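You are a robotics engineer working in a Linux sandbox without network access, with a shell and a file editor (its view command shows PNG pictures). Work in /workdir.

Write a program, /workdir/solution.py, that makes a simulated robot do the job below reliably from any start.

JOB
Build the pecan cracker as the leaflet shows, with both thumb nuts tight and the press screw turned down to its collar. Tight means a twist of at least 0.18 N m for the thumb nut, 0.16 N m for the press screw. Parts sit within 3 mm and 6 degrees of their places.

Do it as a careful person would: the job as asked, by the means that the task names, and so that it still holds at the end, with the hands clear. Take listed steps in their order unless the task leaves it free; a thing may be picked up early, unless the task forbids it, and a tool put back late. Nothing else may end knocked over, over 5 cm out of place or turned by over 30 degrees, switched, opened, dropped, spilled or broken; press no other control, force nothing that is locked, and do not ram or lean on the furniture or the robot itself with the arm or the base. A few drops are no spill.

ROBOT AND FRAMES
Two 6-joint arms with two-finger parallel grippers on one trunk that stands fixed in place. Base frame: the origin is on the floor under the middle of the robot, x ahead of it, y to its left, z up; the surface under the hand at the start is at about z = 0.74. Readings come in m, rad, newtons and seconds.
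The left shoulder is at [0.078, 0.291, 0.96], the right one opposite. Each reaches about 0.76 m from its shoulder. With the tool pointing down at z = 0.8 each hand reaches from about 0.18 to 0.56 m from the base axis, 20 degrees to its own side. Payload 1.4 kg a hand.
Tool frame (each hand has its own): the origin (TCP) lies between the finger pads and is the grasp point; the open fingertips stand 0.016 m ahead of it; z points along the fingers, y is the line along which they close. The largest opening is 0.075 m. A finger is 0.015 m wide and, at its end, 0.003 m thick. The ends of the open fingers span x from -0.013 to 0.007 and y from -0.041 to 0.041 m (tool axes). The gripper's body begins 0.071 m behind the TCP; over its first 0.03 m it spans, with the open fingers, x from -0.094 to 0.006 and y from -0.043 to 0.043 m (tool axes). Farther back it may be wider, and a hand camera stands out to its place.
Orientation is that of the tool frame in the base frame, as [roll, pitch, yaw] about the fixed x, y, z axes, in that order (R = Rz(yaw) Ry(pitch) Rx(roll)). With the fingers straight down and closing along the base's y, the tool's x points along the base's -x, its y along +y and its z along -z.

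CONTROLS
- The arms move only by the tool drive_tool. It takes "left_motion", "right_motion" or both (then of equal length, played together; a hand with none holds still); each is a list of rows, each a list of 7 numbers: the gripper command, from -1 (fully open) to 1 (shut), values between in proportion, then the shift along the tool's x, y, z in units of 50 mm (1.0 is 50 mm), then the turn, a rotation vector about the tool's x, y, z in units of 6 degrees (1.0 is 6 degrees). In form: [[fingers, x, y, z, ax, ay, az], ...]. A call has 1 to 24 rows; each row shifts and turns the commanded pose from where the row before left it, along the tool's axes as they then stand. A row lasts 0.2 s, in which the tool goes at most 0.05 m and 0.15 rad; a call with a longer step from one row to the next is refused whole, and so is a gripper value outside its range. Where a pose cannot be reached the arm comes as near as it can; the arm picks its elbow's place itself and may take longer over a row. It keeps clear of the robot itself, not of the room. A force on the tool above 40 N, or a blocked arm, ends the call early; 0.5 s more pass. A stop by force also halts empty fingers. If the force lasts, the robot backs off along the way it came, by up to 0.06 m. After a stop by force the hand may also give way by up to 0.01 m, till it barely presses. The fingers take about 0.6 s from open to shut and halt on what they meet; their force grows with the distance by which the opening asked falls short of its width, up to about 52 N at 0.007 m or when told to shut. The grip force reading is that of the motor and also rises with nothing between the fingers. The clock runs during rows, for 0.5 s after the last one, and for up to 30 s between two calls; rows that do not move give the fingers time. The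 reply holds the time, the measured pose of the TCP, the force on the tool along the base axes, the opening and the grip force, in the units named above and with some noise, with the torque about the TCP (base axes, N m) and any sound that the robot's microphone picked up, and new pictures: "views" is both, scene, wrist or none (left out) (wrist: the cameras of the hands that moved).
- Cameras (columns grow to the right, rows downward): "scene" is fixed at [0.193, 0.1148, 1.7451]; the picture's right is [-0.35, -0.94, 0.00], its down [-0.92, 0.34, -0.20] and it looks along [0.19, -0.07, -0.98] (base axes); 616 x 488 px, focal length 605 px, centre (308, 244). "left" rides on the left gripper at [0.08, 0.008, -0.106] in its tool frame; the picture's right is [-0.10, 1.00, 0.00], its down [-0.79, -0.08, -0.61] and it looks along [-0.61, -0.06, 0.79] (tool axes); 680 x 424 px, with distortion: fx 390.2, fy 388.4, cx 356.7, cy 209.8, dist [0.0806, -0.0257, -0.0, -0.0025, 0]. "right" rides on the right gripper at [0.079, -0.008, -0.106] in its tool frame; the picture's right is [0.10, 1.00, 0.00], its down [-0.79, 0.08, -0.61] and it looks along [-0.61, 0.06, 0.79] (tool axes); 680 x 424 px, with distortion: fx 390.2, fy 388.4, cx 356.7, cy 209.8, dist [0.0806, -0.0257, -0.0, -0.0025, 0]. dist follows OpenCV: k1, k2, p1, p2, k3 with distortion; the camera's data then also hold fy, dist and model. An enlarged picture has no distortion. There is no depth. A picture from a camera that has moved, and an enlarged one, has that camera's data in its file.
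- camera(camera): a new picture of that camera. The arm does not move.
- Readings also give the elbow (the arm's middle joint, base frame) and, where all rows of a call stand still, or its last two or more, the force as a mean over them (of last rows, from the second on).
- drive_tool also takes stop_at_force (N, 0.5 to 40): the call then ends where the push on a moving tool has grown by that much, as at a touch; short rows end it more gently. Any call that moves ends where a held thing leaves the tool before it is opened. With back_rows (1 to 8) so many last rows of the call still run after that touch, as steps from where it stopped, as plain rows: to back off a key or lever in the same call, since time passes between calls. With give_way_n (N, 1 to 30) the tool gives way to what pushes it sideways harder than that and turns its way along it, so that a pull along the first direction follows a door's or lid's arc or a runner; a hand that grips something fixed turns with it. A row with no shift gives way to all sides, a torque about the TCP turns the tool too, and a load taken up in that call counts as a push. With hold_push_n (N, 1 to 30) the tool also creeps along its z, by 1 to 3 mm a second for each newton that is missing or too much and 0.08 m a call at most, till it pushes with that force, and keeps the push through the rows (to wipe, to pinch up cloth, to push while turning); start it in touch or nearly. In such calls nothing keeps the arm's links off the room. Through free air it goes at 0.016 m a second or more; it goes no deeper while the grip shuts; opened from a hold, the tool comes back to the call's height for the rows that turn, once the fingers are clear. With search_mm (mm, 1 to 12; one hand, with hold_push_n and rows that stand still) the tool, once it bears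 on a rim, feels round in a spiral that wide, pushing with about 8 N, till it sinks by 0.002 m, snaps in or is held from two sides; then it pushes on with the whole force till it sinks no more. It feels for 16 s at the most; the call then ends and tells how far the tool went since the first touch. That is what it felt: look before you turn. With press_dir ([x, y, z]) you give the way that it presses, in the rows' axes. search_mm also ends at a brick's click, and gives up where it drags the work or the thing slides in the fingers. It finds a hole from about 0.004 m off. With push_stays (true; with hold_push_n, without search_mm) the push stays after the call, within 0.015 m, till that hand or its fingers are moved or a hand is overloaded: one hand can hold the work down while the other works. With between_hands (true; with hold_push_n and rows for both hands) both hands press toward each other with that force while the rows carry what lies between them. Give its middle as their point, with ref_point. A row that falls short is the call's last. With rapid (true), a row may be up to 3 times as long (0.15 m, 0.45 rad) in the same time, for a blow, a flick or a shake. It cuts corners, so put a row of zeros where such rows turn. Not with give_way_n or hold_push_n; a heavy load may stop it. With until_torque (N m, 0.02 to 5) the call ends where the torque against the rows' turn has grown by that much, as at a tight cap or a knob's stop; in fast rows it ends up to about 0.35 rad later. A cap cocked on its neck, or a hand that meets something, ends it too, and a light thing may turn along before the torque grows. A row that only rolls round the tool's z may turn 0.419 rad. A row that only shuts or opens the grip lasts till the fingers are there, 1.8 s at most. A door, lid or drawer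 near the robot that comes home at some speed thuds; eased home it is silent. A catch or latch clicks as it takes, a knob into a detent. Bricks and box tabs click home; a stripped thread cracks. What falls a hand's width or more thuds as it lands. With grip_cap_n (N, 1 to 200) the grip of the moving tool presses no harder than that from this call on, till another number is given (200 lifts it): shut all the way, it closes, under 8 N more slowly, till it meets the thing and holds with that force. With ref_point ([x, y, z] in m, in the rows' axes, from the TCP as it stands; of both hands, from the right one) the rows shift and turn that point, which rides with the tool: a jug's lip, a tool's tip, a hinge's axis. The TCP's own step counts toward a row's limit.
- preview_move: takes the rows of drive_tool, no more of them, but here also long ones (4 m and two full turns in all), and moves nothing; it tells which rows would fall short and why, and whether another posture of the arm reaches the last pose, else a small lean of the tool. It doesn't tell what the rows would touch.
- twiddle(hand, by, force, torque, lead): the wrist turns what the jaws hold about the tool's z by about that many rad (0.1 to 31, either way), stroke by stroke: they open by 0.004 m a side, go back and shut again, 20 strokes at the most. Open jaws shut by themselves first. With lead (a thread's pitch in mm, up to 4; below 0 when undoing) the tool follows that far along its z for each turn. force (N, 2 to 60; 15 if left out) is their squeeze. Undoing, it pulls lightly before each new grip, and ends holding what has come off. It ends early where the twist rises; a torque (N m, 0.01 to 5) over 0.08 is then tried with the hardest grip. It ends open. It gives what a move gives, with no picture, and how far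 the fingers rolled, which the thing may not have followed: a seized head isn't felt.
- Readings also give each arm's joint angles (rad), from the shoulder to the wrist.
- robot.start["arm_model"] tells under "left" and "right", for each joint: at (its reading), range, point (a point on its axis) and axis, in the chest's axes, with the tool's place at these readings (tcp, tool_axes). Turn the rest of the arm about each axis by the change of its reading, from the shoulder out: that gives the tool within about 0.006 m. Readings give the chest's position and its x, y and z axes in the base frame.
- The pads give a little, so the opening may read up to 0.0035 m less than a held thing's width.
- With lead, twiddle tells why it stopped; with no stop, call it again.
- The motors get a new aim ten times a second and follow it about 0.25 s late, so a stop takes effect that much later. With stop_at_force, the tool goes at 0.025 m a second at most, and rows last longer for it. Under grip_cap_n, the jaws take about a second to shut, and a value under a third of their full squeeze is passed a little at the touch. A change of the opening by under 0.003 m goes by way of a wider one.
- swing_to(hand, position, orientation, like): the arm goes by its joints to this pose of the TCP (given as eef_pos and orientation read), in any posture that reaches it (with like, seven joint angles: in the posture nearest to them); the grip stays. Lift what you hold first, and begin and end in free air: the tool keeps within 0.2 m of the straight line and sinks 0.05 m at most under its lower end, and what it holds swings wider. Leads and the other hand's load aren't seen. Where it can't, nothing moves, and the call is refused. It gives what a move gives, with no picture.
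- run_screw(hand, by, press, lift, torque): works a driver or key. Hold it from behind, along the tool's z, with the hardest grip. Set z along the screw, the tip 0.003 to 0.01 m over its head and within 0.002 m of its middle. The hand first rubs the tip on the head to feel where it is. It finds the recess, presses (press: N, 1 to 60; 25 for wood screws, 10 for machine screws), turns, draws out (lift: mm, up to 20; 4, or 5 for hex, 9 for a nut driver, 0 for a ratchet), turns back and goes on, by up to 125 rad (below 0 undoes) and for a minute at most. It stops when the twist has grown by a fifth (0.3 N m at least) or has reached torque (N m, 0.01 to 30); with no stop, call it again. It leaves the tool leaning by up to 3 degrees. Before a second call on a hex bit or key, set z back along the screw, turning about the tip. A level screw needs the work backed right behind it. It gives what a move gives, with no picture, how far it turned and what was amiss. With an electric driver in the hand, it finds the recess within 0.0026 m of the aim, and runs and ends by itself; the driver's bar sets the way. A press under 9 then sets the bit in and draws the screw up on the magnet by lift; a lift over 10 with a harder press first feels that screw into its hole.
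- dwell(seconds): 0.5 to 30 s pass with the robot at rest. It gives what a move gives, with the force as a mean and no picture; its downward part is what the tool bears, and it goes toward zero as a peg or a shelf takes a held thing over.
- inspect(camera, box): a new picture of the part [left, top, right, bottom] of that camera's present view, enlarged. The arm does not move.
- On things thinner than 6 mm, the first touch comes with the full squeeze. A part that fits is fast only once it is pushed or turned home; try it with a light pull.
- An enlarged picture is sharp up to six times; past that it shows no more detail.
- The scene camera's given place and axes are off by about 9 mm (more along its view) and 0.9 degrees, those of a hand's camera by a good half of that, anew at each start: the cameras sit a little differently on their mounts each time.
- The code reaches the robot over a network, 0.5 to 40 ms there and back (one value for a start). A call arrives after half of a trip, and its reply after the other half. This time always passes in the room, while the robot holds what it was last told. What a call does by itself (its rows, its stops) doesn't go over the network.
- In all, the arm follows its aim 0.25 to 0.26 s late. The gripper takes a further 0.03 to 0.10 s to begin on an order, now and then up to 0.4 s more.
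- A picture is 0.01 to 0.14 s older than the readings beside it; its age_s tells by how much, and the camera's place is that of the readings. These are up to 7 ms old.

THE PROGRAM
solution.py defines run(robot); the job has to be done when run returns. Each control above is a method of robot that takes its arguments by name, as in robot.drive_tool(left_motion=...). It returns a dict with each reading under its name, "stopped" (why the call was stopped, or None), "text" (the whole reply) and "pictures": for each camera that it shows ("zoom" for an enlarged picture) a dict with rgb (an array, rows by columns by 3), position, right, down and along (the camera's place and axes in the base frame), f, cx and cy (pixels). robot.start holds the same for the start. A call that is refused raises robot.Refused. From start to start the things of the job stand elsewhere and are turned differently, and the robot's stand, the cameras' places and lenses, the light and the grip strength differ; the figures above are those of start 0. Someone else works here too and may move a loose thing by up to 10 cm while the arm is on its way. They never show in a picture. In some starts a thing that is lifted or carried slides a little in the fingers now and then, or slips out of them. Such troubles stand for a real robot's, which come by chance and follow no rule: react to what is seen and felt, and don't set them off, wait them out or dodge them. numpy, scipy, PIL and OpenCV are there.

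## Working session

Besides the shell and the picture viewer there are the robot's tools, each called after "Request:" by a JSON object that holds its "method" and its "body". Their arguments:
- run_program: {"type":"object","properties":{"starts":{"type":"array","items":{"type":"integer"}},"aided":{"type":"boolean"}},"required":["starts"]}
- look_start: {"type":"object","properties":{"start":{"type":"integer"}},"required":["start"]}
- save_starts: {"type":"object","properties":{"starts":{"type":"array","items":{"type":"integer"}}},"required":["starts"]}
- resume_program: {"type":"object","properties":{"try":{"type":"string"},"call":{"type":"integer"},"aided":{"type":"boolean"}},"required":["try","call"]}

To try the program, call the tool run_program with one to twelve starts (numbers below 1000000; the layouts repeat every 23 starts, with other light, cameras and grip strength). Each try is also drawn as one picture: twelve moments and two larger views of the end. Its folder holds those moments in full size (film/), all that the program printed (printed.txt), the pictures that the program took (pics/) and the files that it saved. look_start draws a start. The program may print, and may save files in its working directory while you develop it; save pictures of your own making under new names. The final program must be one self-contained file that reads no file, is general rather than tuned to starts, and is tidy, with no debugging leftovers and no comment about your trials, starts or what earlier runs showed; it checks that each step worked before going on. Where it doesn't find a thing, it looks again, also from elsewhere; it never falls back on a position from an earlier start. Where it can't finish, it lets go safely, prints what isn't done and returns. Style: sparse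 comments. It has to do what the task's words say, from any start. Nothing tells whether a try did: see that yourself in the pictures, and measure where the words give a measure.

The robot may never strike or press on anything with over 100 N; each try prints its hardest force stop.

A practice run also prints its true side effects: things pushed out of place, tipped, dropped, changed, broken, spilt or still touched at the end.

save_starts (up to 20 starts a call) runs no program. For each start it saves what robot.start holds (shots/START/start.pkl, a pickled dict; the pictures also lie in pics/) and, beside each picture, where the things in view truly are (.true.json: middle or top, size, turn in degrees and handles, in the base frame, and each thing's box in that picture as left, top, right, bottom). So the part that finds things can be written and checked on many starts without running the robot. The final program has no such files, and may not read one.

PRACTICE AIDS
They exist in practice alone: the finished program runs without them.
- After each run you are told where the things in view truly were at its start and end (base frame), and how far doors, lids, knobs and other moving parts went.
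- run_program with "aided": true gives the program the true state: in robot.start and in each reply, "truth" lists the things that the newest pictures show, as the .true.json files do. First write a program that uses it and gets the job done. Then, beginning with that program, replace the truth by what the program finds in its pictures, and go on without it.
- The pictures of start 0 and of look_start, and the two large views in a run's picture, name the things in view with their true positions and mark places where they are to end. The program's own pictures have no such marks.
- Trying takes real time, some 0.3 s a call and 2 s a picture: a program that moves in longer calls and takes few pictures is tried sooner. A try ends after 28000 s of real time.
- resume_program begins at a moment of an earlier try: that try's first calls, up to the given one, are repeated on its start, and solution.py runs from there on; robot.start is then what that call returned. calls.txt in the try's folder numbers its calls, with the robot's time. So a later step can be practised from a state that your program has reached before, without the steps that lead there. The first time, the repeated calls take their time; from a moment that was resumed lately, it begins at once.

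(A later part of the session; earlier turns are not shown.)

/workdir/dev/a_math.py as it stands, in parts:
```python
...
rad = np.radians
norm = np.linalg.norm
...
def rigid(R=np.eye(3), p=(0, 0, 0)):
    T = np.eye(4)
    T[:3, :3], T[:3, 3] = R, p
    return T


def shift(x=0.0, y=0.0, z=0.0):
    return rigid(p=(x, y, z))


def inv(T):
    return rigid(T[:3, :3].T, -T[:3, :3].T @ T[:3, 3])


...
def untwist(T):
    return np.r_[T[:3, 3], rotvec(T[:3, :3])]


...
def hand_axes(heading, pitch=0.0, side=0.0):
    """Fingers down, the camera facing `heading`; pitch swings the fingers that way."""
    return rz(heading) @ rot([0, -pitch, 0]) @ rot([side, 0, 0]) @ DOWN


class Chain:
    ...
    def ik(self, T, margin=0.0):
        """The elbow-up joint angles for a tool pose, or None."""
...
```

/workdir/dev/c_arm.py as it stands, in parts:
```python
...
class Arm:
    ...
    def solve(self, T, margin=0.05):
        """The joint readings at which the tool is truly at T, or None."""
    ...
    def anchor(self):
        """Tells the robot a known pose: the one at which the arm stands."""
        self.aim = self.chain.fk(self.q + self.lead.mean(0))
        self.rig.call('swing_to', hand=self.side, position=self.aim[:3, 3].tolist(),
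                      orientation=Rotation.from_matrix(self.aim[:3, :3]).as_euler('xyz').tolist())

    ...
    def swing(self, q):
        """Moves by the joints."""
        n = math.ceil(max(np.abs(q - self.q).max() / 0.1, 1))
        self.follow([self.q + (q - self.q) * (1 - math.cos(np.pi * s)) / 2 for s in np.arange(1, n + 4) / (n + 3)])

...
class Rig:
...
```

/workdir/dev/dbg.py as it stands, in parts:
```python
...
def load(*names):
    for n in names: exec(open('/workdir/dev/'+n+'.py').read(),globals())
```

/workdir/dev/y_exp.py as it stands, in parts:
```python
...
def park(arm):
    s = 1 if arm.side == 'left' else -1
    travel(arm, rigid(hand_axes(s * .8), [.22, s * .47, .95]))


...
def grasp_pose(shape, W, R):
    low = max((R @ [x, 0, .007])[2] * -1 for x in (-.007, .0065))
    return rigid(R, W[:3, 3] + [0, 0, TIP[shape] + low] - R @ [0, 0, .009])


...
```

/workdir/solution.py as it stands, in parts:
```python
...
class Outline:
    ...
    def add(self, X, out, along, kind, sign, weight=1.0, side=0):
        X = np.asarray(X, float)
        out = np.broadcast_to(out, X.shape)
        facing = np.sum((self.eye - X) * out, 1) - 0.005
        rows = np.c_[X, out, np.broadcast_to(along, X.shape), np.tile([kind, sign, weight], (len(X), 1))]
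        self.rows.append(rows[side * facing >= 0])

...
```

```bash
cd /workdir/dev; cat c_arm.py
```

```text
# ---------------------------------------------------------------- what the pictures have told

class Belief:
    """A Kalman filter for the errors of joints and camera mounts, and for the base's place."""
    FIRST = {'left': 0, 'right': 33, 'scene': 66}
    BASE, TABLE = slice(72, 75), 75
    FLEX = rad([0, 3, 1, 7, 7, 0])
    PLAY = rad([0.14, 0.04, 0.0, 0.0, 0.08, 0.06])
    SLACK = rad([0.07, 0.05, 0.05, 0.06, 0.06, 0.05])

    def __init__(self):
        arm = np.r_[[0.006] * 3, rad([0.7] * 3), rad([0.8, 1, 1, 2, 2, 3]), self.SLACK, self.SLACK, self.FLEX / 2,
                    0.002, 0.002, 0.003]
        self.P = np.diag(np.r_[arm, arm, 0.009, 0.009, 0.015, rad([0.9] * 3), 1, 1, 1, 0.002] ** 2)
        self.x = np.zeros(len(self.P))
        self.x[self.TABLE] = 0.74

    def part(self, camera, k, x=None):
        """Block k of a camera's errors: mount, joint offsets, gear play, passing slack, flex, root."""
        first = self.FIRST[camera] + 6 * k
        return (self.x if x is None else x)[first:first + 6]

    @property
    def table(self):
        return self.x[self.TABLE]

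    def base(self, x=None):
        x = self.x if x is None else x
        bx, by, yaw = x[self.BASE]
        return rigid(rz(yaw), (bx, by, x[self.TABLE]))

    def loosen_base(self, by):
        self.P[self.BASE, self.BASE] += np.diag(np.square([by, by, by / 0.08]))

    def fade_slack(self, side, moved):
        first = self.FIRST[side] + 18
        at, keep = slice(first, first + 6), np.exp(-np.abs(moved) / rad(1.0))
        self.x[at] *= keep
        self.P[at] *= keep[:, None]
        self.P[:, at] *= keep
        self.P[at, at] += np.diag((1 - keep ** 2) * self.SLACK ** 2)

    def slopes(self, f, x):
        y = f(x)
        return y, np.stack([(f(x + 1e-6 * e) - y) / 1e-6 for e in np.eye(len(x))], 1)

    def spread(self, f):
        H = self.slopes(f, self.x)[1]
        return H @ self.P @ H.T

    def learn(self, residual, noise, gate=np.inf):
        """Takes in one observation, unless it is too surprising."""
        x = self.x
        for _ in range(3):
            r, H = self.slopes(residual, x)
            r += H @ (self.x - x)
            S = H @ self.P @ H.T + noise
            K = np.linalg.solve(S, H @ self.P).T
            x, before = self.x - K @ r, x
            if np.abs(x - before).max() < 0.003:
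                break
        self.surprise = r @ np.linalg.solve(S, r)
        if self.surprise > gate:
            return False
        A = np.eye(len(x)) - K @ H
        self.x, self.P = x, A @ self.P @ A.T + K @ noise @ K.T
        return True


# ---------------------------------------------------------------- the arms

class Arm:
    """One arm, steered by its true poses. It keeps track of the pose that the robot was told."""
    OPENING = 0.075
    FRICTION = rad([0.42, 1.5, 0.8, 0.65, 0.68, 0.62])
    LEAD = np.array([-FRICTION, FRICTION]) - rad([0, 0.35, 0.1, 0, 0, 0])
    SCATTER = rad([0.12, 0.2, 0.3, 0.23, 0.12, 0.14])
    STIFFNESS = np.array([80, 80, 80, 10, 10, 10])
    SUBSETS = [np.flatnonzero([k >> j & 1 for j in range(6)]) for k in range(1, 64)]

    def __init__(self, rig, side):
        self.rig, self.side, self.belief = rig, side, rig.belief
        start = rig.reading
        self.chain = Chain(start['arm_model'][side], rigid(np.array(start['chest axes']).T, start['chest position']))
        self.shoulder = self.chain.points[0, :2]
        self.q, self.flank, self.grip = self.joints(), np.zeros(6), -1.0
        self.aim, self.load = self.chain.fk(self.q), self.levers(self.q)
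        self.mount = inv(self.aim) @ View(rig.first_picture(side)).stated
        self.lead = self.LEAD.copy()

    def read(self, name):
        return self.rig.reading[f'{self.side}_{name}']

    @property
    def width(self):
        return self.read('gripper_width')

    def joints(self):
        """The joint readings, refined by the finer reading of the tool's place."""
        q = np.array(self.read('joint angles'))[Chain.JOINTS]
        T = rigid(Rotation.from_euler('xyz', self.read('orientation')).as_matrix(), self.read('eef_pos'))
        w = 1 / np.array([5e-5] * 3 + [4e-4] * 3)
        A = np.vstack([self.chain.jacobian(q) * w[:, None], np.eye(6) / 6e-4])
        return q + np.linalg.lstsq(A, np.r_[gap(T, self.chain.fk(q)) * w, np.zeros(6)], rcond=None)[0]

    def update(self):
        q = self.joints()
        moved = np.where(np.abs(q - self.q) > rad(0.04), q - self.q, 0)
        self.q, self.flank = q, np.clip(self.flank + moved / rad(0.12), -1, 1)
        self.load = self.levers(q)
        self.belief.fade_slack(self.side, moved)

    def levers(self, q):
        """By how much the hand's weight has a longer lever on each joint than usual."""
        T, axes, points = self.chain.frames(q)
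        d = apply(T, [-0.044, 0, -0.12]) - points
        return axes[:, 1] * d[:, 0] - axes[:, 0] * d[:, 1] - [0, 0.4, 0.3, 0.04, 0, 0]

    def offsets(self, levers, x=None):
        return self.belief.part(self.side, 1, x) + (Belief.FLEX + self.belief.part(self.side, 4, x)) * levers

    def true_joints(self, x=None):
        play, slack = (self.belief.part(self.side, k, x) for k in (2, 3))
        return self.q + self.offsets(self.load, x) - (Belief.PLAY + play) * self.flank + slack

    def pose(self, x=None):
        return shift(*self.belief.part(self.side, 5, x)[:3]) @ self.chain.fk(self.true_joints(x))

    def lens(self, x=None):
        """The camera's pose in the tool's frame."""
        return self.mount @ twist(self.belief.part(self.side, 0, x))

    def camera(self, x=None):
        return self.pose(x) @ self.lens(x)

    def solve(self, T, margin=0.05):
        """The joint readings at which the tool is truly at T, or None."""
        q = self.chain.ik(shift(*-self.belief.part(self.side, 5)[:3]) @ T)
        if q is None:
            return None
        q = q - self.offsets(self.levers(q))
        low, high = self.chain.limits.T
        return q if np.all((q > low + margin) & (q < high - margin)) and q[2] > 0.4 + margin else None

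    def send(self, aims, grips=None, **options):
        """Plays joint aims, one row each where the step allows it."""
        rows, poses, T = [], [], self.aim
        for q, grip in zip(aims, grips or [self.grip] * len(aims)):
            whole = untwist(inv(T) @ self.chain.fk(q))
            n = math.ceil(max(norm(whole[:3]) / 0.049, norm(whole[3:]) / 0.148, 1e-6))
            for k in range(n):
                step = np.r_[rot(-whole[3:] * k / n) @ whole[:3], whole[3:]] / n
                T = T @ twist(step)
                rows.append([float(v) for v in (grip, *step[:3] / 0.05, *step[3:] / rad(6))])
                poses.append(T)
        for i in range(0, len(rows), 24):
            reply = self.rig.call('drive_tool', **{f'{self.side}_motion': rows[i:i + 24]}, **options)
            self.aim, self.grip = poses[i:i + 24][-1], rows[i:i + 24][-1][0]
            if reply['stopped'] or 'out of reach' in reply['text']:
                self.anchor()
                raise Trouble(f"the {self.side} arm did not get there: {reply['stopped'] or 'out of reach'}")

    def anchor(self):
        """Tells the robot a known pose: the one at which the arm stands."""
        self.aim = self.chain.fk(self.q + self.lead.mean(0))
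        self.rig.call('swing_to', hand=self.side, position=self.aim[:3, 3].tolist(),
                      orientation=Rotation.from_matrix(self.aim[:3, :3]).as_euler('xyz').tolist())

    def ahead(self, way):
        """What to add to the joints' aims so that they move in the given ways against friction."""
        return self.lead.mean(0) + way * (self.lead[1] - self.lead[0]) / 2

    def follow(self, path, press=0.0):
        """Runs along joint positions, leading each joint by its friction and by the press that is wanted."""
        aims, behind, band = [], self.q, rad(0.15)
        for q in path:
            behind = np.clip(behind, q - band, q + band)
            way, bend = (q - behind) / band, -press * self.chain.jacobian(q)[2] / self.STIFFNESS
            if not aims:
                aims.append(self.q + self.ahead(0.7 * way) + bend)
            aims.append(q + self.ahead(way) + bend)
        self.send(aims + aims[-1:])

    def trace(self, poses, press=0.0):
        path = [self.solve(T, 0.01) for T in poses]
        if any(q is None for q in path):
            raise Trouble(f'the way is out of reach of the {self.side} arm')
        self.follow(path, press)

    def glide(self, goal, step=0.02, start=None, press=0.0):
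        """Moves the tool in a straight line."""
        start = self.pose() if start is None else start
        way = gap(goal, start)
        n = math.ceil(max(norm(way[:3]) / step, norm(way[3:]) / min(0.12, 8 * step), 1))
        self.trace([rigid(rot(way[3:] * s) @ start[:3, :3], start[:3, 3] + way[:3] * s)
                    for s in np.arange(1, n + 1) / n], press)

    def swing(self, q):
        """Moves by the joints."""
        n = math.ceil(max(np.abs(q - self.q).max() / 0.1, 1))
        self.follow([self.q + (q - self.q) * (1 - math.cos(np.pi * s)) / 2 for s in np.arange(1, n + 4) / (n + 3)])

    def nudge(self, change):
        """A small step of some joints; the aim shakes so that they do not stick."""
        way, q = np.sign(change), self.q
        self.send([q + self.ahead(0.7 * way)] + [q + change + self.ahead(k * way) for k in (1.3, 0.7, 1.3, 0.7, 0.7)])
        moved = (self.q - q) * way
        more = 0.6 * (np.abs(change) - moved) + 0.12 * self.FRICTION * (moved < rad(0.1)) * (moved < np.abs(change) / 2)
        for j in np.flatnonzero(way):
            self.lead[int(way[j] > 0), j] += way[j] * np.clip(more[j], -rad(0.4), rad(0.5))
        self.lead = np.clip(self.lead, self.LEAD - self.FRICTION, self.LEAD + self.FRICTION)

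    def settle(self, goal, point=(0, 0, 0), slack=(0.0005, 0.001, 0.012, 0.012), tries=8):
        """Brings a point of the tool to its place, within a slack across, in height, in tilt and in turn."""
        across, height, tilt, turn = slack
        for left in range(tries, -1, -1):
            here = self.pose() @ shift(*point)
            J = self.chain.jacobian(self.true_joints(), here[:3, 3])
            W = np.eye(6)
            W[:2, 2] = -J[:2, 1] / J[2, 1]
            W /= np.array([across, across, height, tilt, tilt, turn])[:, None]
            miss, J = W @ gap(goal @ shift(*point), here), W @ J
            if norm(miss) < 1.2 or not left:
                return norm(miss)
            options = []
            for joints in self.SUBSETS:
                change = np.zeros(6)
                change[joints] = np.linalg.lstsq(J[:, joints], miss, rcond=None)[0]
                scatter = np.sum((J * self.SCATTER)[:, joints] ** 2)
                options.append((np.sum((miss - J @ change) ** 2) + 0.35 * scatter, change))
            cost, change = min(options, key=lambda o: o[0])
            if cost > 0.7 * miss @ miss:
                return norm(miss)
            taken_up = (Belief.PLAY + self.belief.part(self.side, 2)) * (np.sign(change) - self.flank)
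            self.nudge(np.where(change != 0, change + taken_up, 0))

    def fingers(self, width, rows=3):
        self.grip = float(np.clip(1 - 2 * width / self.OPENING, -1, 1))
        self.rig.call('drive_tool', **{f'{self.side}_motion': [[self.grip] + [0.0] * 6] * rows})

    def dress(self, picture):
        view, back = View(picture), inv(self.lens())
        view.blockers = [(Fingers(self.width), back)]
        return view

    def view(self):
        return self.dress(self.rig.call('camera', camera=self.side)['pictures'][self.side])

    def zoom(self, view, point, radius):
        """An enlarged picture round a point that is given in the camera's frame."""
        half = np.array([view.w / view.h, 1]) * np.clip(view.f[0] * radius / point[2], view.h / 10, view.h / 2.4)
        middle = np.clip(view.project(point), half, [view.w, view.h] - half)
        corners = [int(v) for v in np.r_[middle - half, middle + half]]
        return self.dress(self.rig.call('inspect', camera=self.side, box=corners)['pictures']['zoom'])

    def learn_fingers(self, views):
        def expected(x=None):
            return views[0].project(apply(inv(self.lens(x)), Fingers.tips(self.width)))
        tips = fingertips(views, expected())
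        return tips is not None and self.belief.learn(lambda x: (expected(x) - tips).ravel(), 0.4 * np.eye(4), 25)


class Rig:
    def __init__(self, robot):
        self.robot, self.reading, self.belief = robot, dict(robot.start), Belief()
        self.arms = {}
        self.arms = {side: Arm(self, side) for side in ('left', 'right')}

    def call(self, name, **arguments):
        reply = getattr(self.robot, name)(**arguments)
        self.reading.update(reply)
        for arm in self.arms.values():
            arm.update()
        return reply

    def first_picture(self, camera):
        return self.robot.start['pictures'].get(camera) or self.call('camera', camera=camera)['pictures'][camera]
```

```bash
cd /workdir/dev; cat x_dev.py; cat y_exp.py; cat mk.sh; cat ld.py; cat data.py
```

```text
# ---- development helpers
import pickle, time, copy, glob
np.set_printoptions(precision=2, suppress=True, linewidth=200)
LOG = []
_call = Rig.call
def _logged(self, name, **kw):
    reply = _call(self, name, **kw)
    LOG.append(dict(name=name, kw=kw, r={k: v for k, v in self.reading.items() if k not in ('pictures', 'arm_model')}, pics=reply.get('pictures', {}),
                    x=self.belief.x.copy(), P=self.belief.P.astype('f8').copy(), notes=copy.deepcopy(getattr(self, 'notes', {})), arms={s: dict(q=a.q.copy(), flank=a.flank.copy(), aim=a.aim.copy(), mount=a.mount, cam=a.camera(), pose=a.pose(), lead=a.lead.copy()) for s, a in self.arms.items()}))
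    return reply
Rig.call = _logged
def save():
    pickle.dump(LOG, open('log.pkl', 'wb'))
def truth(rig, name, k=0):
    ts = [t for t in rig.reading['truth'] if t['name'] == name]
    return ts[k] if len(ts) > k else None
def tpose(t, h):
    return rigid(rz(rad(t['yaw'])), np.array(t['centre']) - [0, 0, h / 2])
def mm(v):
    v = np.asarray(v)
    return np.r_[v[:3] * 1e3, np.degrees(v[3:])]
def lag(arm):
    return np.degrees(arm.chain.ik(arm.aim) - arm.q)
def say(arm, tag=''):
    print(len(LOG), tag, 'p', arm.pose()[:3, 3] * 1e3, 'lag', lag(arm), 'F', arm.read('contact_force'), 'T', arm.read('torque'), 'w', arm.width, arm.read('gripper_force'))

def keep(rig, tag, **more):
    b = rig.belief
    pickle.dump(dict(x=b.x, P=b.P, more=more, truth=getattr(rig, 'truth', None), arms={s: {k: v for k, v in a.__dict__.items() if k not in ('rig', 'belief', 'chain')} | dict(chain=a.chain.__dict__) for s, a in rig.arms.items()}), open(f'state_{tag}.pkl', 'wb'))
    print('kept', tag, 'at call', len(LOG) + OFFSET[0])
OFFSET = [0]
def restore(robot, run, tag, call):
    st = pickle.load(open(glob.glob(f'/workdir/runs/{run}*/state_{tag}.pkl')[0], 'rb'))
    first = pickle.load(open('/workdir/shots/0/start.pkl', 'rb'))
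    rig = Rig.__new__(Rig); rig.robot, rig.belief = robot, Belief(); OFFSET[0] = call
    rig.reading = {**first, **robot.start}; rig.belief.x, rig.belief.P = st['x'], st['P']; rig.arms = {}; rig.truth = st['truth']
    for s in ('left', 'right'):
        a = Arm.__new__(Arm); a.__dict__.update(st['arms'][s]); a.rig, a.belief = rig, rig.belief
        a.chain = Chain.__new__(Chain); a.chain.__dict__.update(st['arms'][s]['chain']); rig.arms[s] = a
    return rig, st['more']

I4 = np.eye(4)
def sight(rig, arm, blockers=(), view=None, quiet=False):
    b = rig.belief; shapes = [(Base, I4)]
    view = view or arm.view()
    M = inv(arm.camera()) @ b.base()
    C = b.spread(lambda x: untwist(inv(M) @ inv(arm.camera(x)) @ b.base(x)))
    sd = np.sqrt(np.diag(C))
    reaches = (4, 3, 2, 2)
    bl = [(s, inv(arm.camera()) @ T) for s, T in blockers]
    if sd[:3].max() > 0.002:
        M, _ = slide(view, M, shapes, 50, bl)
        reaches = (10, 6, 4, 3, 2, 2)
    fit = Fit(view, M, shapes, [.01, .01, .01, .05, .05, .05] if len(reaches) > 4 else 4 * sd, reaches, bl)
    e = mm(untwist(inv(inv(arm.camera()) @ b.base()) @ fit.M))
    ok = False
    if fit.score > 0.6:
        noise = np.linalg.inv(fit.info + np.eye(6) * 100) + np.diag([1e-4] * 3 + [5e-4] * 3) ** 2
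        ok = b.learn(lambda x: untwist(inv(fit.M) @ inv(arm.camera(x)) @ b.base(x)), noise, 60)
    if not quiet or not ok: print(len(LOG), 'sight', arm.side, round(fit.score, 2), fit.seen, e, ok, round(getattr(b, 'surprise', 0), 1))
    return view


def looking(arm, point, R, distance, ray=(0, -0.25, 1)):
    L = arm.lens()
    return rigid(R, point - R @ apply(L, np.array(ray) / norm(ray) * distance))


def bearing(arm, p):
    return math.atan2(*(np.array(p[:2]) - arm.shoulder)[::-1])


def calibrate(rig, arm):
    B = rig.belief.base()[:3, 3]
    az = bearing(arm, B); views = []
    for turn, pitch, side, d in ((0, .15, 0, .30), (-.6, .1, .15, .30), (-1.2, 0, -.2, .30), (-.4, -.1, -.2, .30), (.5, .25, .2, .29), (1.2, 0, .15, .30), (.6, -.1, -.1, .29), (.1, .3, 0, .33)):
        for more in (0, .1, .2, .3, .4, .5):
            T = looking(arm, B + [0, 0, .04], rz(az) @ rot([0, -more, 0]) @ hand_axes(turn, pitch, side), d)
            T[2, 3] = max(T[2, 3], .895)
            q = arm.solve(T)
            if q is not None: break
        else:
            print('skip', T[:3, 3]); continue
        arm.swing(q)
        views.append(sight(rig, arm, quiet=True))
        if len(views) == 4: print('tips', arm.learn_fingers(views), rig.belief.surprise)
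    b = rig.belief
    print('mount', mm(b.part(arm.side, 0)), 'off', np.degrees(b.part(arm.side, 1)), 'play', np.degrees(b.part(arm.side, 2) + b.PLAY), 'root', b.part(arm.side, 5)[:3] * 1e3, 'base', b.x[b.BASE] * [1e3, 1e3, 57.3], b.table * 1e3)


def park(arm):
    s = 1 if arm.side == 'left' else -1
    travel(arm, rigid(hand_axes(s * .8), [.22, s * .47, .95]))


def raised(arm, T, z):
    az = bearing(arm, T[:3, 3])
    for more in np.arange(0, 1, .05):
        U = rigid(rz(az) @ rot([0, -more, 0]) @ rz(-az) @ T[:3, :3], [T[0, 3], T[1, 3], max(z, T[2, 3])])
        if arm.solve(U) is not None: return U
    raise Trouble('no way up')


def travel(arm, goal, z=.92):
    if arm.pose()[2, 3] < z - .005: arm.glide(raised(arm, arm.pose(), z))
    arm.swing(arm.solve(raised(arm, goal, z)))
    if goal[2, 3] < z: arm.glide(goal)


def measure(arm, shape, M, spread, span=0, view=None, blockers=()):
    view, S = view or arm.view(), [(shape, I4)]; prior = M
    if span:
        M, sc = slide(view, M, S, span)
        prior = rigid(prior[:3, :3], M[:3, 3])
    spread = np.array(spread)
    if not shape.period: spread[5] = .001
    fit = Fit(view, prior, S, spread, (8, 6, 4, 3, 2), blockers); s1 = fit.score
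    z = arm.zoom(view, apply(fit.M, [0, 0, shape.height / 2]), max(shape.radius * 1.5, shape.height * .62))
    n = 5 if shape is Nut else 1; turns = [rigid(rz(k * np.pi / 12 / n)) for k in range(n)]
    fit = max((Fit(z, fit.M @ t, S, spread, (12, 8, 5, 3, 3), blockers, prior @ t) for t in turns), key=lambda f: f.score)
    LOG[-1]['fit'] = (shape.name, fit.M); fit.s1 = s1
    return fit


def locate(rig, arm, shape, guess, span=40):
    cam = arm.camera()
    fit = measure(arm, shape, inv(cam) @ guess, [.01, .01, .004, .006, .006, .2], span)
    T = cam @ fit.M
    print(len(LOG), shape.name, np.array([fit.s1, fit.score]), T[:3, 3] * 1e3, round(np.degrees(yaw_of(T)), 1), np.degrees(T[:2, 2]))
    return rigid(rz(yaw_of(T)), T[:3, 3])


def in_hand(arm, shape, H, span=0):
    L = arm.lens()
    fit = measure(arm, shape, inv(L) @ H, [.003, .003, .003, .04, .04, .1], span)
    H2 = L @ fit.M
    print(len(LOG), 'held', np.array([fit.s1, fit.score]), 'H', H2[:3, 3] * 1e3, 'change', mm(gap(H2, H)), arm.width, arm.read('gripper_force'))
    return H2


TIP = {Cup: .011, Bridge: .0175, Nut: .004, Screw: .058}
def grasp_pose(shape, W, R):
    low = max((R @ [x, 0, .007])[2] * -1 for x in (-.007, .0065))
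    return rigid(R, W[:3, 3] + [0, 0, TIP[shape] + low] - R @ [0, 0, .009])


def pick(rig, arm, shape, W, R):
    arm.fingers(.065 if shape is Screw else .048, 1)
    travel(arm, shift(z=.035) @ grasp_pose(shape, W, R))
    W = locate(rig, arm, shape, W)
    Gp = grasp_pose(shape, W, R)
    arm.glide(shift(z=.004) @ Gp, .008)
    W = locate(rig, arm, shape, W, 0)
    Gp = grasp_pose(shape, W, R); n = len(LOG)
    r = arm.settle(Gp, slack=(.0007, .0007, .008, .03)); print('settled', len(LOG) - n, round(r, 2), mm(gap(arm.pose(), Gp)))
    H = inv(arm.pose()) @ W
    arm.fingers(0, 5); say(arm, 'shut')
    H = in_hand(arm, shape, inv(arm.pose()) @ W)
    arm.glide(shift(z=.03) @ arm.pose(), .006)
    return in_hand(arm, shape, H)


def hover(arm, goal, height):
    J = arm.chain.jacobian(arm.true_joints(), goal[:3, 3])[:, 1]
    v = J * height / J[2]
    return rigid(rot(v[3:]) @ goal[:3, :3], goal[:3, 3] + v[:3])


def align(rig, arm, shape, H, target, blockers=(), height=.004, turn=.03):
    """target(): pose of the part at first touch"""
    for k in range(5):
        sight(rig, arm, [*blockers, (shape, arm.pose() @ H)])
        Gp = hover(arm, target() @ inv(H), height); n = len(LOG)
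        r = arm.settle(Gp, H[:3, 3], (.0004, .0012, .008, turn))
        print('  align', len(LOG) - n, round(r, 2), mm(gap(arm.pose() @ H, Gp @ H)))
        if len(LOG) == n: break


def land(arm, down):
    q = arm.q.copy(); d = np.zeros(6); d[1] = -down / arm.chain.jacobian(q)[2, 1]
    arm.follow([q + d * s for s in np.linspace(0, 1, 6)[1:]])


def begin(robot, sides):
    rig = Rig(robot); b = rig.belief
    for a in rig.arms.values():
        a.anchor(); park(a)
    rig.call('camera', camera='scene')
    t = truth(rig, 'cracker base'); rig.truth = rig.reading['truth']
    b.x[b.BASE] = t['centre'][0], t['centre'][1], rad(t['yaw']); b.P[b.BASE, b.BASE] = np.diag([3e-4, 3e-4, .005]) ** 2
    for s in sides:
        calibrate(rig, rig.arms[s])
        if s != sides[-1]: park(rig.arms[s])
    return rig


def where(rig, shape, k=0):
    ts = sorted([t for t in rig.truth if shape.name in t['name']], key=lambda t: -t['centre'][1])
    return rigid(rz(rad(ts[k]['yaw'] + 30 * (shape is Screw))), [*ts[k]['centre'][:2], rig.belief.table])
#!/bin/bash
cd /workdir/dev; cat "$@" > ../solution.py
for n in ('a_math','b_view','c_arm','dbg'): exec(open('/workdir/dev/'+n+'.py').read())
from plot import *
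def mm(v):
    v = np.asarray(v); return np.r_[v[:3] * 1e3, np.degrees(v[3:])]
def log(run=None):
    p=sorted(glob.glob('/workdir/runs/'+(run or '')+'*/log.pkl'))[-1]; print(p); return pickle.load(open(p,'rb'))
START=pickle.load(open('/workdir/shots/0/start.pkl','rb'))
CH={s:Chain(START['arm_model'][s],shift(0,0,.96)) for s in ('left','right')}
np.set_printoptions(precision=2, suppress=True, linewidth=200)
import io, contextlib
def shots():
    out=[]
    for run in sorted(glob.glob('/workdir/runs/020_*'))+['/workdir/runs/014_start3','/workdir/runs/010_start9']:
        L=pickle.load(open(run+'/log.pkl','rb')); th={}
        n=len(L) if '020' in run else 40
        for e in L[:n]:
            for t in e['r'].get('truth',[]): th[(t['name'],tuple(np.round(t['centre'],2)))]=t
        for i,e in enumerate(L[:n]):
            for cam,p in e['pics'].items():
                if cam=='zoom': continue
                v=View(p)
                if cam!='scene': v.blockers=[(Fingers(e['r'][cam+'_gripper_width']),inv(e['arms'][cam]['mount']))]
                out.append((run.split('start')[1],i,cam,v,list(th.values())))
    return out
```

```bash
cd /workdir/dev; cat e9.py; cat e11.py; cat e12.py; cat e13.py; cat t29.py; cat dbg.py mont.py; ls ../runs ../shots
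```

```text
def rel(rig, arm, H):
    return mm(untwist(inv(rig.belief.base()) @ arm.pose() @ H))[:5]


def run(robot):
    try:
        rig = begin(robot, ['right', 'left']); L, R = rig.arms['left'], rig.arms['right']; b = rig.belief
        arm = L; yaw = b.x[b.BASE][2]; az = bearing(arm, b.base()[:3, 3])
        head = az + wrap(yaw + np.pi / 2 - az, np.pi)
        def turned(T):
            return T @ rigid(rz(yaw_of(rigid(hand_axes(head)) @ H) - yaw))
        W = where(rig, Bridge); az = bearing(arm, W[:3, 3]); h0 = az + wrap(yaw_of(W) + np.pi / 2 - az, np.pi)
        H = pick(rig, arm, Bridge, W, hand_axes(h0))
        flip = round(wrap(yaw_of(rigid(hand_axes(head)) @ H) - yaw) / np.pi) * np.pi
        target = lambda: b.base() @ rigid(rz(flip), [0, 0, .1165])
        fixed = []
        travel(arm, shift(z=.02) @ target() @ inv(H)); H = in_hand(arm, Bridge, H); sight(rig, arm, fixed + [(Bridge, arm.pose() @ H)])
        arm.glide(shift(z=.006) @ target() @ inv(H), .004)
        align(rig, arm, Bridge, H, target, fixed, turn=.006)
        land(arm, .008); print('landed', rel(rig, arm, H)); say(arm)
        keep(rig, 'bridge', H=H, flip=flip)
        for k in range(9):
            z = (inv(b.base()) @ arm.pose() @ H)[2, 3]
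            q = arm.solve(shift(z=z - .005 - .1165) @ target() @ inv(H)); d = q - arm.q
            arm.nudge(np.where(np.abs(d) > rad(.2), d, 0)); print('down', rel(rig, arm, H), lag(arm), arm.read('contact_force'))
            if (inv(b.base()) @ arm.pose() @ H)[2, 3] < .092: break
        arm.fingers(.045, 4); arm.glide(shift(z=.03) @ arm.pose(), .01); fixed.append((Bridge, b.base() @ shift(z=.0905))); sight(rig, arm, fixed); print(truth(rig, 'cracker bridge'))
        park(arm)

        arm = R; W = where(rig, Nut, 1); H = pick(rig, arm, Nut, W, hand_axes(bearing(arm, W[:3, 3]) + 1.1))
        sx = min((-1, 1), key=lambda s: norm(apply(b.base(), [s * .06, 0, 0])[:2] - arm.shoulder))
        head = bearing(arm, apply(b.base(), [sx * .06, 0, 0])) + 1.2
        target = lambda: turned(b.base() @ shift(sx * .06, 0, .117))
        travel(arm, shift(z=.025) @ target() @ inv(H)); H = in_hand(arm, Nut, H); sight(rig, arm, fixed + [(Nut, arm.pose() @ H)])
        arm.glide(shift(z=.006) @ target() @ inv(H), .004)
        align(rig, arm, Nut, H, target, fixed)
        keep(rig, 'hover', H=H, sx=sx)
        for k in range(2):
            land(arm, .009); print('landed', rel(rig, arm, H)); say(arm)
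        keep(rig, 'nut', H=H, sx=sx)
    finally:
        save()

def rel(rig, arm, H):
    return mm(untwist(inv(rig.belief.base()) @ arm.pose() @ H))


def spun(T, pivot, by):
    return shift(*pivot) @ rigid(rz(by)) @ shift(*-pivot) @ T


def stroke(arm, T, pivot, by, extra=0., step=.14):
    n = math.ceil(abs(by) / step)
    arm.trace([spun(T, pivot, by * s) for s in np.arange(1, n + 1) / n], extra)


def tell(rig):
    rig.call('camera', camera='right'); print('   ', [(t['centre'], t['yaw'], t['tilt'], t['foot_top_z']) for t in rig.reading['truth'] if ('nut' in t['name'] or 'base' in t['name']) and t['centre'][2] > .76])


def run(robot):
    try:
        rig, m = restore(robot, '014', 'nut', 114); arm = rig.arms['right']; b = rig.belief; H = m['H']
        print(rel(rig, arm, H), np.degrees(arm.q))
        P = apply(b.base(), [m['sx'] * .06, 0, 0]); az = bearing(arm, P)
        def at(head, z):
            return rigid(hand_axes(az + head), P + z * UP) @ shift(*-H[:3, 3])
        head = wrap(yaw_of(arm.pose()) + np.pi - az); print('head', head); z = .1132
        for k in range(15):
            end = -1.5
            for part in (1, 2, 3):
                to = head + (end - head) * part / 3; fr = head + (end - head) * (part - 1) / 3
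                stroke(arm, at(fr, z), P, to - fr, 4. if k == 0 else 0.)
                print(k, rel(rig, arm, H), 'lag', lag(arm), arm.read('contact_force'), arm.read('torque'), round(np.degrees(arm.q[5])))
                if lag(arm)[5] > 4: break
            z -= .00125 * (head - end) / 6.28; z = max(z, .1065)
            if lag(arm)[5] > 4: break
            if k == 8: keep(rig, 'near', H=H, sx=m['sx'], z=z)
            arm.fingers(.037, 3)
            stroke(arm, at(end, z), P, 1.5 - end); head = 1.5
            print(' back', rel(rig, arm, H), round(np.degrees(arm.q[5]))); tell(rig)
            arm.fingers(0, 3)
            if arm.width < .02: break
        tell(rig)
    finally:
        save()

def rel(rig, arm, H):
    return mm(untwist(inv(rig.belief.base()) @ arm.pose() @ H))


def tell(rig):
    rig.call('camera', camera='right'); print('   ', [(t['centre'], t['yaw'], t['tilt'], t['foot_top_z']) for t in rig.reading['truth'] if ('nut' in t['name'] or 'base' in t['name']) and t['centre'][2] > .76])


def run(robot):
    try:
        rig, m = restore(robot, '018', 'near', 215); arm = rig.arms['right']; b = rig.belief; H = m['H']
        arm.update(); arm.anchor()
        P = apply(b.base(), [m['sx'] * .06, 0, 0]); az = bearing(arm, P); z = .1065
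        def at(head):
            return rigid(hand_axes(az + head), P + z * UP) @ shift(*-H[:3, 3])
        def stroke(a, c, step=.14):
            t = time.time(); c0 = rig.reading['clock']
            arm.trace([at(h) for h in np.linspace(a, c, math.ceil(abs(c - a) / step) + 1)[1:]])
            print(round(c, 2), rel(rig, arm, H), 'lag', lag(arm), arm.read('contact_force'), arm.read('torque'), arm.width, arm.read('gripper_force'), 'sound' in rig.reading['text'] and rig.reading['text'][-200:], round(time.time() - t, 1), round(rig.reading['clock'] - c0, 1))
        arm.fingers(.037); stroke(.5, 1.5); h = 1.5
        for w in (.0255, .0245, .0235):
            arm.fingers(w); print('width', w, arm.width, arm.read('gripper_force'))
            for k in range(2):
                stroke(h, h - .25); h -= .25
            arm.fingers(.037); stroke(h, h + .1); h += .1
            tell(rig)
        arm.fingers(0)
        for k in range(14):
            stroke(h, h - .04); h -= .04
            if k % 5 == 4: tell(rig)
        tell(rig)
    finally:
        save()

def run(robot):
    try:
        rig = Rig(robot)
        for a in rig.arms.values():
            a.anchor(); park(a)
        rig.call('camera', camera='scene')
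        for side, s in (('left', 1), ('right', -1)):
            a = rig.arms[side]
            for x, y, h in ((.27, .3, 0), (.26, .1, -.3), (.33, .2, -2.0)):
                a.swing(a.solve(rigid(hand_axes(s * h, -.05), [x, s * y, .98]))); a.view()
            park(a)
    finally:
        save()
exec(open('ld.py').read()); exec(open('data.py').read()); import time
NAME={Base:'cracker base',Bridge:'cracker bridge',Cup:'anvil cup',Nut:'thumb nut',Screw:'press screw',Block:'oak block'}
fp=[];miss=[];tp=0;t0=time.time();S=shots()
def crop(v,p,txt):
    P=apply(inv(v.stated),p); uv=v.project(P); r=int(max(20,v.f[0]*.07/P[2]))
    c=cv2.resize(cv2.getRectSubPix(v.img,(2*r,2*r),tuple(uv.astype(float))),(120,120)).astype(np.uint8).copy(); cv2.putText(c,txt,(0,10),0,.4,(0,255,255)); return c
for run,i,cam,v,th in S:
    f=suspects(v,v.stated,.74); used=set(); hid=v.hidden(.004)
    for shapes,T in f:
        m=[k for k,t in enumerate(th) if t['name'] in [NAME[s] for s in shapes] and norm(T[:2,3]-t['centre'][:2])<.05]
        if m: used|=set(m); tp+=1
        else: fp.append(crop(v,T[:3,3]+[0,0,shapes[0].height*.8],f'{run}{cam[0]} {shapes[0].__name__}'))
    for k,t in enumerate(th):
        if t['name'] in NAME.values() and k not in used:
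            P=apply(inv(v.stated),t['centre']); uv=v.project(P)
            if P[2]>0 and v.inside(uv,25) and not hid[int(uv[1])-12:int(uv[1])+12,int(uv[0])-12:int(uv[0])+12].any() and not (run=='1' and cam=='scene'): miss.append(crop(v,t['centre'],f'{run}{cam[0]} '+t['name'].split()[1]))
print(len(S),tp,len(fp),len(miss),time.time()-t0)
tiles=fp+[np.zeros((120,120,3),np.uint8)]*(-len(fp)%12 or 12)+miss; tiles+=[tiles[0]*0]*(-len(tiles)%12)
cv2.imwrite('/tmp/m.png',np.vstack([np.hstack(tiles[k:k+12]) for k in range(0,len(tiles),12)])[...,::-1])
import pickle, glob, time
np.set_printoptions(precision=4, suppress=True, linewidth=170)
def overlay(v,fit,scale=1,im=None):
    if im is None: im=cv2.resize(v.img.astype(np.uint8),None,fx=scale,fy=scale,interpolation=cv2.INTER_CUBIC)[...,::-1].copy()
    if fit is None or not fit.seen: return im
    for u,ok,g in zip(fit.uv,fit.ok,fit.hit):
        if ok: cv2.circle(im,tuple(np.round(((u+.5)*scale-.5)*8).astype(int)),8,(0,255,0) if g else (255,80,0),-1,cv2.LINE_AA,3)
    return im
def load(*names):
    for n in names: exec(open('/workdir/dev/'+n+'.py').read(),globals())
import sys
from PIL import Image, ImageDraw
out=sys.argv[1]; cols=int(sys.argv[2]); sc=float(sys.argv[3]); fs=sys.argv[4:]
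ims=[Image.open(f).convert('RGB') for f in fs]
w=int(max(i.width for i in ims)*sc); h=int(max(i.height for i in ims)*sc)
rows=(len(ims)+cols-1)//cols
M=Image.new('RGB',(w*cols,h*rows))
for k,(i,f) in enumerate(zip(ims,fs)):
    i=i.resize((int(i.width*sc),int(i.height*sc)),Image.LANCZOS) if sc!=1 else i
    ImageDraw.Draw(i).text((3,3),f.split('/')[-1],fill=(0,255,255))
    M.paste(i,(k%cols*w,k//cols*h))
M.save(out)
../runs:
002_start0
003_start0
004_start0
005_start3
005_start9
006_start3
007_start3
008_start3
009_start3
010_start9
011_start3
012_start3
013_start3
014_start3
015_start3
016_start3
017_start3
018_start3
019_start3
020_start0
020_start1
020_start10
020_start11
020_start2
020_start4
020_start5
020_start6
020_start7
020_start8

../shots:
0
1
10
11
2
3
4
5
6
7
8
9
```

View /workdir/start0/pics/000_scene.png

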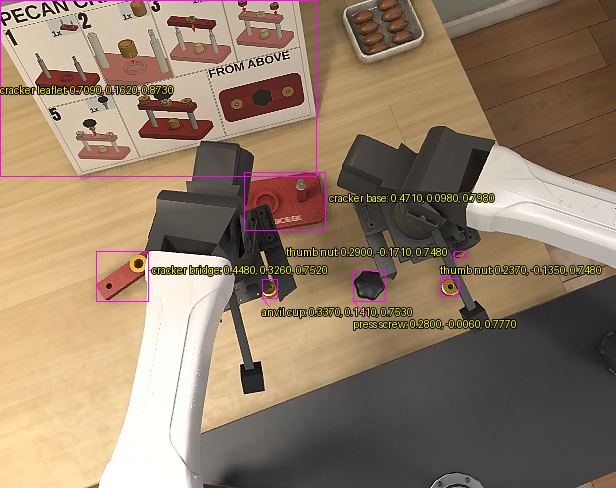

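```bash
cd /workdir/dev; cat > lay.py <<'EOF'
import json,glob,pickle,numpy as np
def layouts():
    out={}
    for s in range(12):
        th={}
        for f in glob.glob(f'/workdir/shots/{s}/pics/*.true.json'):
            d=json.load(open(f))
            for t in (d if isinstance(d,list) else d.get('things',d.get('truth',[]))): th[(t['name'],tuple(np.round(t['centre'],2)))]=t
        for run in glob.glob(f'/workdir/runs/020_start{s}')+({3:['/workdir/runs/014_start3'],9:['/workdir/runs/010_start9']}.get(s,[])):
            L=pickle.load(open(run+'/log.pkl','rb'))
            for e in L[:40]:
                for t in e['r'].get('truth',[]):
                    if not any(k[0]==t['name'] and np.linalg.norm(np.array(k[1])-t['centre'])<.02 for k in th): th[(t['name'],tuple(np.round(t['centre'],2)))]=t
        out[s]=list(th.values())
    return out
if __name__=='__main__':
    L=layouts(); pickle.dump(L,open('layouts.pkl','wb'))
    for s,th in L.items():
        print(s,'; '.join(f"{t['name'].split()[-1]} {t['centre'][0]*1e3:.0f},{t['centre'][1]*1e3:.0f}"+(f" y{t['yaw']:.0f}" if t['name'].split()[-1] in('base','bridge','leaflet') else '') for t in sorted(th,key=lambda t:t['name'])))
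    print([t for t in L[0] if 'leaflet' in t['name'] or 'dish' in t['name']])
EOF
python3 lay.py; ls ../runs/014_start3 ../runs/014_start3/film | head -40; grep -c . ../runs/014_start3/calls.txt; tail -3 ../runs/014_start3/calls.txt | cut -c1-200
```

```text
0 cup 337,141; base 471,98 y-101; bridge 448,326 y106; leaflet 709,162 y-96; block 405,-190; screw 280,-6; dish 705,-205; nut 237,-135; nut 290,-171; pecan 668,-179; pecan 674,-231; pecan 698,-231; pecan 712,-181
1 cup 264,42; base 429,37 y-81; bridge 370,296 y139; leaflet 655,137 y-98; block 455,-240; screw 602,-138; nut 294,-26; nut 322,-232
2 cup 499,467; base 449,243 y12; bridge 319,405 y2; block 455,-90; screw 500,104; nut 273,-125; nut 343,135
3 cup 201,83; sprig 488,656; base 376,-11 y-49; bridge 443,168 y-139; leaflet 639,132 y-87; sprig 562,656; block 405,-240; screw 217,-194; block 525,730; dish 705,-255; nut 526,-187; nut 205,-56; pecan 668,-229; pecan 674,-280; pecan 712,-231; pecan 698,-281; pecan 735,-229; pecan 721,-279
4 cup 317,85; sprig 538,706; base 467,49 y50; bridge 392,349 y2; leaflet 736,140 y-72; block 455,-190; screw 587,-167; nut 294,-161; nut 303,8
5 cup 250,-7; base 395,-87 y80; bridge 346,166 y-17; leaflet 714,50 y-75; block 405,-240; screw 458,-339; block 525,730; dish 705,-255; nut 218,-71; nut 499,-59; pecan 668,-229; pecan 674,-281; pecan 689,-231; pecan 698,-281; pecan 712,-231; pecan 721,-279; pecan 735,-229
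6 cup 357,19; base 497,86 y57; bridge 424,336 y-83; block 505,-140; screw 429,-219; nut 315,85; nut 599,-59
7 cup 321,367; sprig 538,706; base 430,136 y-44; bridge 486,356 y13; block 455,-190; screw 479,-102; nut 512,-17; nut 363,-96
8 cup 453,410; sprig 538,706; base 505,46 y-53; bridge 504,312 y0; leaflet 754,150 y-100; block 393,-124; screw 343,-102; nut 272,-236; nut 373,-32; pecan 718,-179
9 cup 235,5; sprig 538,606; base 413,-32 y-64; bridge 275,139 y102; leaflet 650,49 y-97; sprig 612,606; block 455,-290; screw 350,-244; dish 755,-305; nut 276,-155; nut 421,-357; pecan 718,-279; pecan 724,-331; pecan 762,-281; pecan 748,-331; pecan 785,-279; pecan 771,-329
10 cup 333,142; base 510,33 y155; bridge 460,231 y-130; block 455,-140; screw 550,-95; nut 239,-118; nut 309,-62; pecan 718,-129
11 cup 647,156; sprig 588,606; base 393,-139 y-177; bridge 607,-32 y-58; block 505,-290; screw 650,-168; nut 409,-348; nut 290,-310
[{'name': 'cracker leaflet', 'centre': [0.709, 0.162, 0.873], 'size': [0.42, 0.193, 0.265], 'yaw': -96.0, 'tilt': 0, 'foot_top_z': [0.74, 1.005], 'box': [227, 282, 483, 427]}, {'name': 'square dish', 'centre': [0.705, -0.205, 0.754], 'size': [0.12, 0.105, 0.028], 'yaw': -90.0, 'tilt': 0, 'foot_top_z': [0.74, 0.768]}]
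../runs/014_start3:
calls.txt
film
film.png
log.pkl
pics
printed.txt
solution.py
state_bridge.pkl
state_hover.pkl
state_nut.pkl

../runs/014_start3/film:
00_0s.png
01_10s.png
02_33s.png
03_45s.png
04_61s.png
05_75s.png
06_93s.png
07_107s.png
08_122s.png
09_136s.png
10_164s.png
11_178s.png
114
112 174.1 s camera
113 176.4 s drive_tool
114 178.3 s drive_tool
```

```bash
cd /workdir/dev; cat > e14.py <<'EOF'

def run(robot):
    rig = Rig(robot)
    for a in rig.arms.values():
        a.anchor(); park(a)
    arm = rig.arms['left']; out = {}
    arm.swing(arm.solve(rigid(hand_axes(0), [.25, .083, .95])))
    for x in (.201, .22, .24):
      print(x)
      for p in (-25, -15, -8, 0, 15, 30):
        line = ''
        for h in range(-150, 91, 30):
            G = grasp_pose(Nut, shift(x, .083, .74), hand_axes(rad(h), rad(p)))
            if arm.chain.ik(G) is None: line += '    x'; continue
            U = shift(z=.15) @ G
            rows = [[-.2, *(untwist(inv(A) @ B) / np.r_[[.05] * 3, [rad(6)] * 3])] for A, B in ((arm.aim, U), (U, G))]
            try: r = robot.preview_move(left_motion=[[float(v) for v in r] for r in rows])
            except robot.Refused as e: r = dict(text=str(e))
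            out[x, p, h] = {k: v for k, v in r.items() if k != 'pictures'}
    pickle.dump(out, open('prev.pkl', 'wb'))
    print(out[.201, 0, 0])
EOF
./mk.sh a_math.py b_view.py c_arm.py x_dev.py y_exp.py e14.py
```

```text
(no output)
```

Request:
{"method": "run_program", "body": {"starts": [3], "aided": true}}

```text
start 3: the program ran to its end; ended at 19 s after 145 calls; force stops 0; side effects: none; picture: runs/021_start3/film.png
truly, at the start (base frame, m): cracker base middle [0.376, -0.011, 0.798], turned -49.0 degrees; anvil cup middle [0.201, 0.083, 0.753], turned 128.0 degrees; cracker bridge middle [0.443, 0.168, 0.752], turned -139.0 degrees; thumb nut middle [0.526, -0.187, 0.748], turned -115.0 degrees; thumb nut middle [0.205, -0.056, 0.748], turned 88.0 degrees; press screw middle [0.217, -0.194, 0.777], turned 120.0 degrees; oak block middle [0.405, -0.24, 0.76], turned -90.0 degrees; cracker leaflet middle [0.639, 0.132, 0.873], turned -87.0 degrees
truly, at the end (base frame, m): cracker base middle [0.376, -0.011, 0.798], turned -49.0 degrees; anvil cup middle [0.201, 0.083, 0.753], turned 128.0 degrees; cracker bridge middle [0.443, 0.168, 0.752], turned -139.0 degrees; thumb nut middle [0.526, -0.187, 0.748], turned -115.0 degrees; thumb nut middle [0.205, -0.056, 0.748], turned 88.0 degrees; press screw middle [0.217, -0.194, 0.777], turned 120.0 degrees; oak block middle [0.405, -0.24, 0.76], turned -90.0 degrees; cracker leaflet middle [0.639, 0.132, 0.873], turned -87.0 degrees
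0.201
0.22
0.24
{'stopped': None, 'text': 'every row is in reach', 'every row is in reach': '', 'truth': [{'name': 'cracker base', 'centre': [0.376, -0.011, 0.798], 'size': [0.19, 0.088, 0.117], 'yaw': -49.0, 'tilt': 0, 'foot_top_z': [0.74, 0.857]}, {'name': 'anvil cup', 'centre': [0.201, 0.083, 0.753], 'size': [0.028, 0.028, 0.026], 'yaw': 128.0, 'tilt': 0, 'foot_top_z': [0.74, 0.766]}, {'name': 'cracker bridge', 'centre': [0.443, 0.168, 0.752], 'size': [0.154, 0.03, 0.024], 'yaw': -139.0, 'tilt': 0, 'foot_top_z': [0.74, 0.764]}, {'name': 'thumb nut', 'centre': [0.526, -0.187, 0.748], 'size': [0.028, 0.028, 0.017], 'yaw': -115.0, 'tilt': 0, 'foot_top_z': [0.74, 0.757]}, {'name': 'thumb nut', 'centre': [0.205, -0.056, 0.748], 'size': [0.028, 0.028, 0.017], 'yaw': 88.0, 'tilt': 0, 'foot_top_z': [0.74, 0.757]}, {'name': 'press screw', 'centre': [0.217, -0.194, 0.777], 'size': [0.047, 0.047, 0.075], 'yaw': 120.0, 'tilt': 0, 'foot_top_z': [0.74, 0.815]}, {'name': 'oak block', 'centre': [0.405, -0.24, 0.76], 'size': [0.07, 0.07, 0.04], 'yaw': -90.0, 'tilt': 0, 'foot_top_z': [0.74, 0.78]}, {'name': 'cracker leaflet', 'centre': [0.639, 0.132, 0.873], 'size': [0.42, 0.193, 0.265], 'yaw': -87.0, 'tilt': 0, 'foot_top_z': [0.74, 1.005]}]}
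```

```bash
cd /workdir/dev; python3 - <<'EOF'
import pickle
o=pickle.load(open('/workdir/runs/021_start3/prev.pkl','rb'))
for x in (.201,.22,.24):
    print(x)
    for p in (-25,-15,-8,0,15,30):
        print('  ',p,' '.join('x' if (x,p,h) not in o else '.' if 'every row' in o[x,p,h]['text'] else '#' for h in range(-150,91,30)))
seen=set()
for k,v in o.items():
    t=v['text']
    if t[:60] not in seen and len(seen)<6: seen.add(t[:60]); print(k,t)
EOF
```

```text
0.201
   -25 # # # # . . . # x
   -15 # # # # . . . # x
   -8 # # # # . . . # x
   0 # # # # # . . # x
   15 # # # # # # # x x
   30 # # # # # # # x x
0.22
   -25 # # # . . . . . x
   -15 # # # . . . . . x
   -8 # # # . . . . . x
   0 # # # # . . . . x
   15 # # # # # # # # x
   30 # # # # # # # x x
0.24
   -25 # # . . . . . . x
   -15 # # . . . . . . x
   -8 # # . . . . . . x
   0 # # . . . . . . x
   15 # # . . # # # # x
   30 . # . # # # # x x
(0.201, -25, -150) left hand would fall short: row 2 (row 2: the arm would meet the robot's body; short by 0.106 m and 0.0 rad; no clear posture reaches the last pose from here)
(0.201, -25, -30) every row is in reach
```

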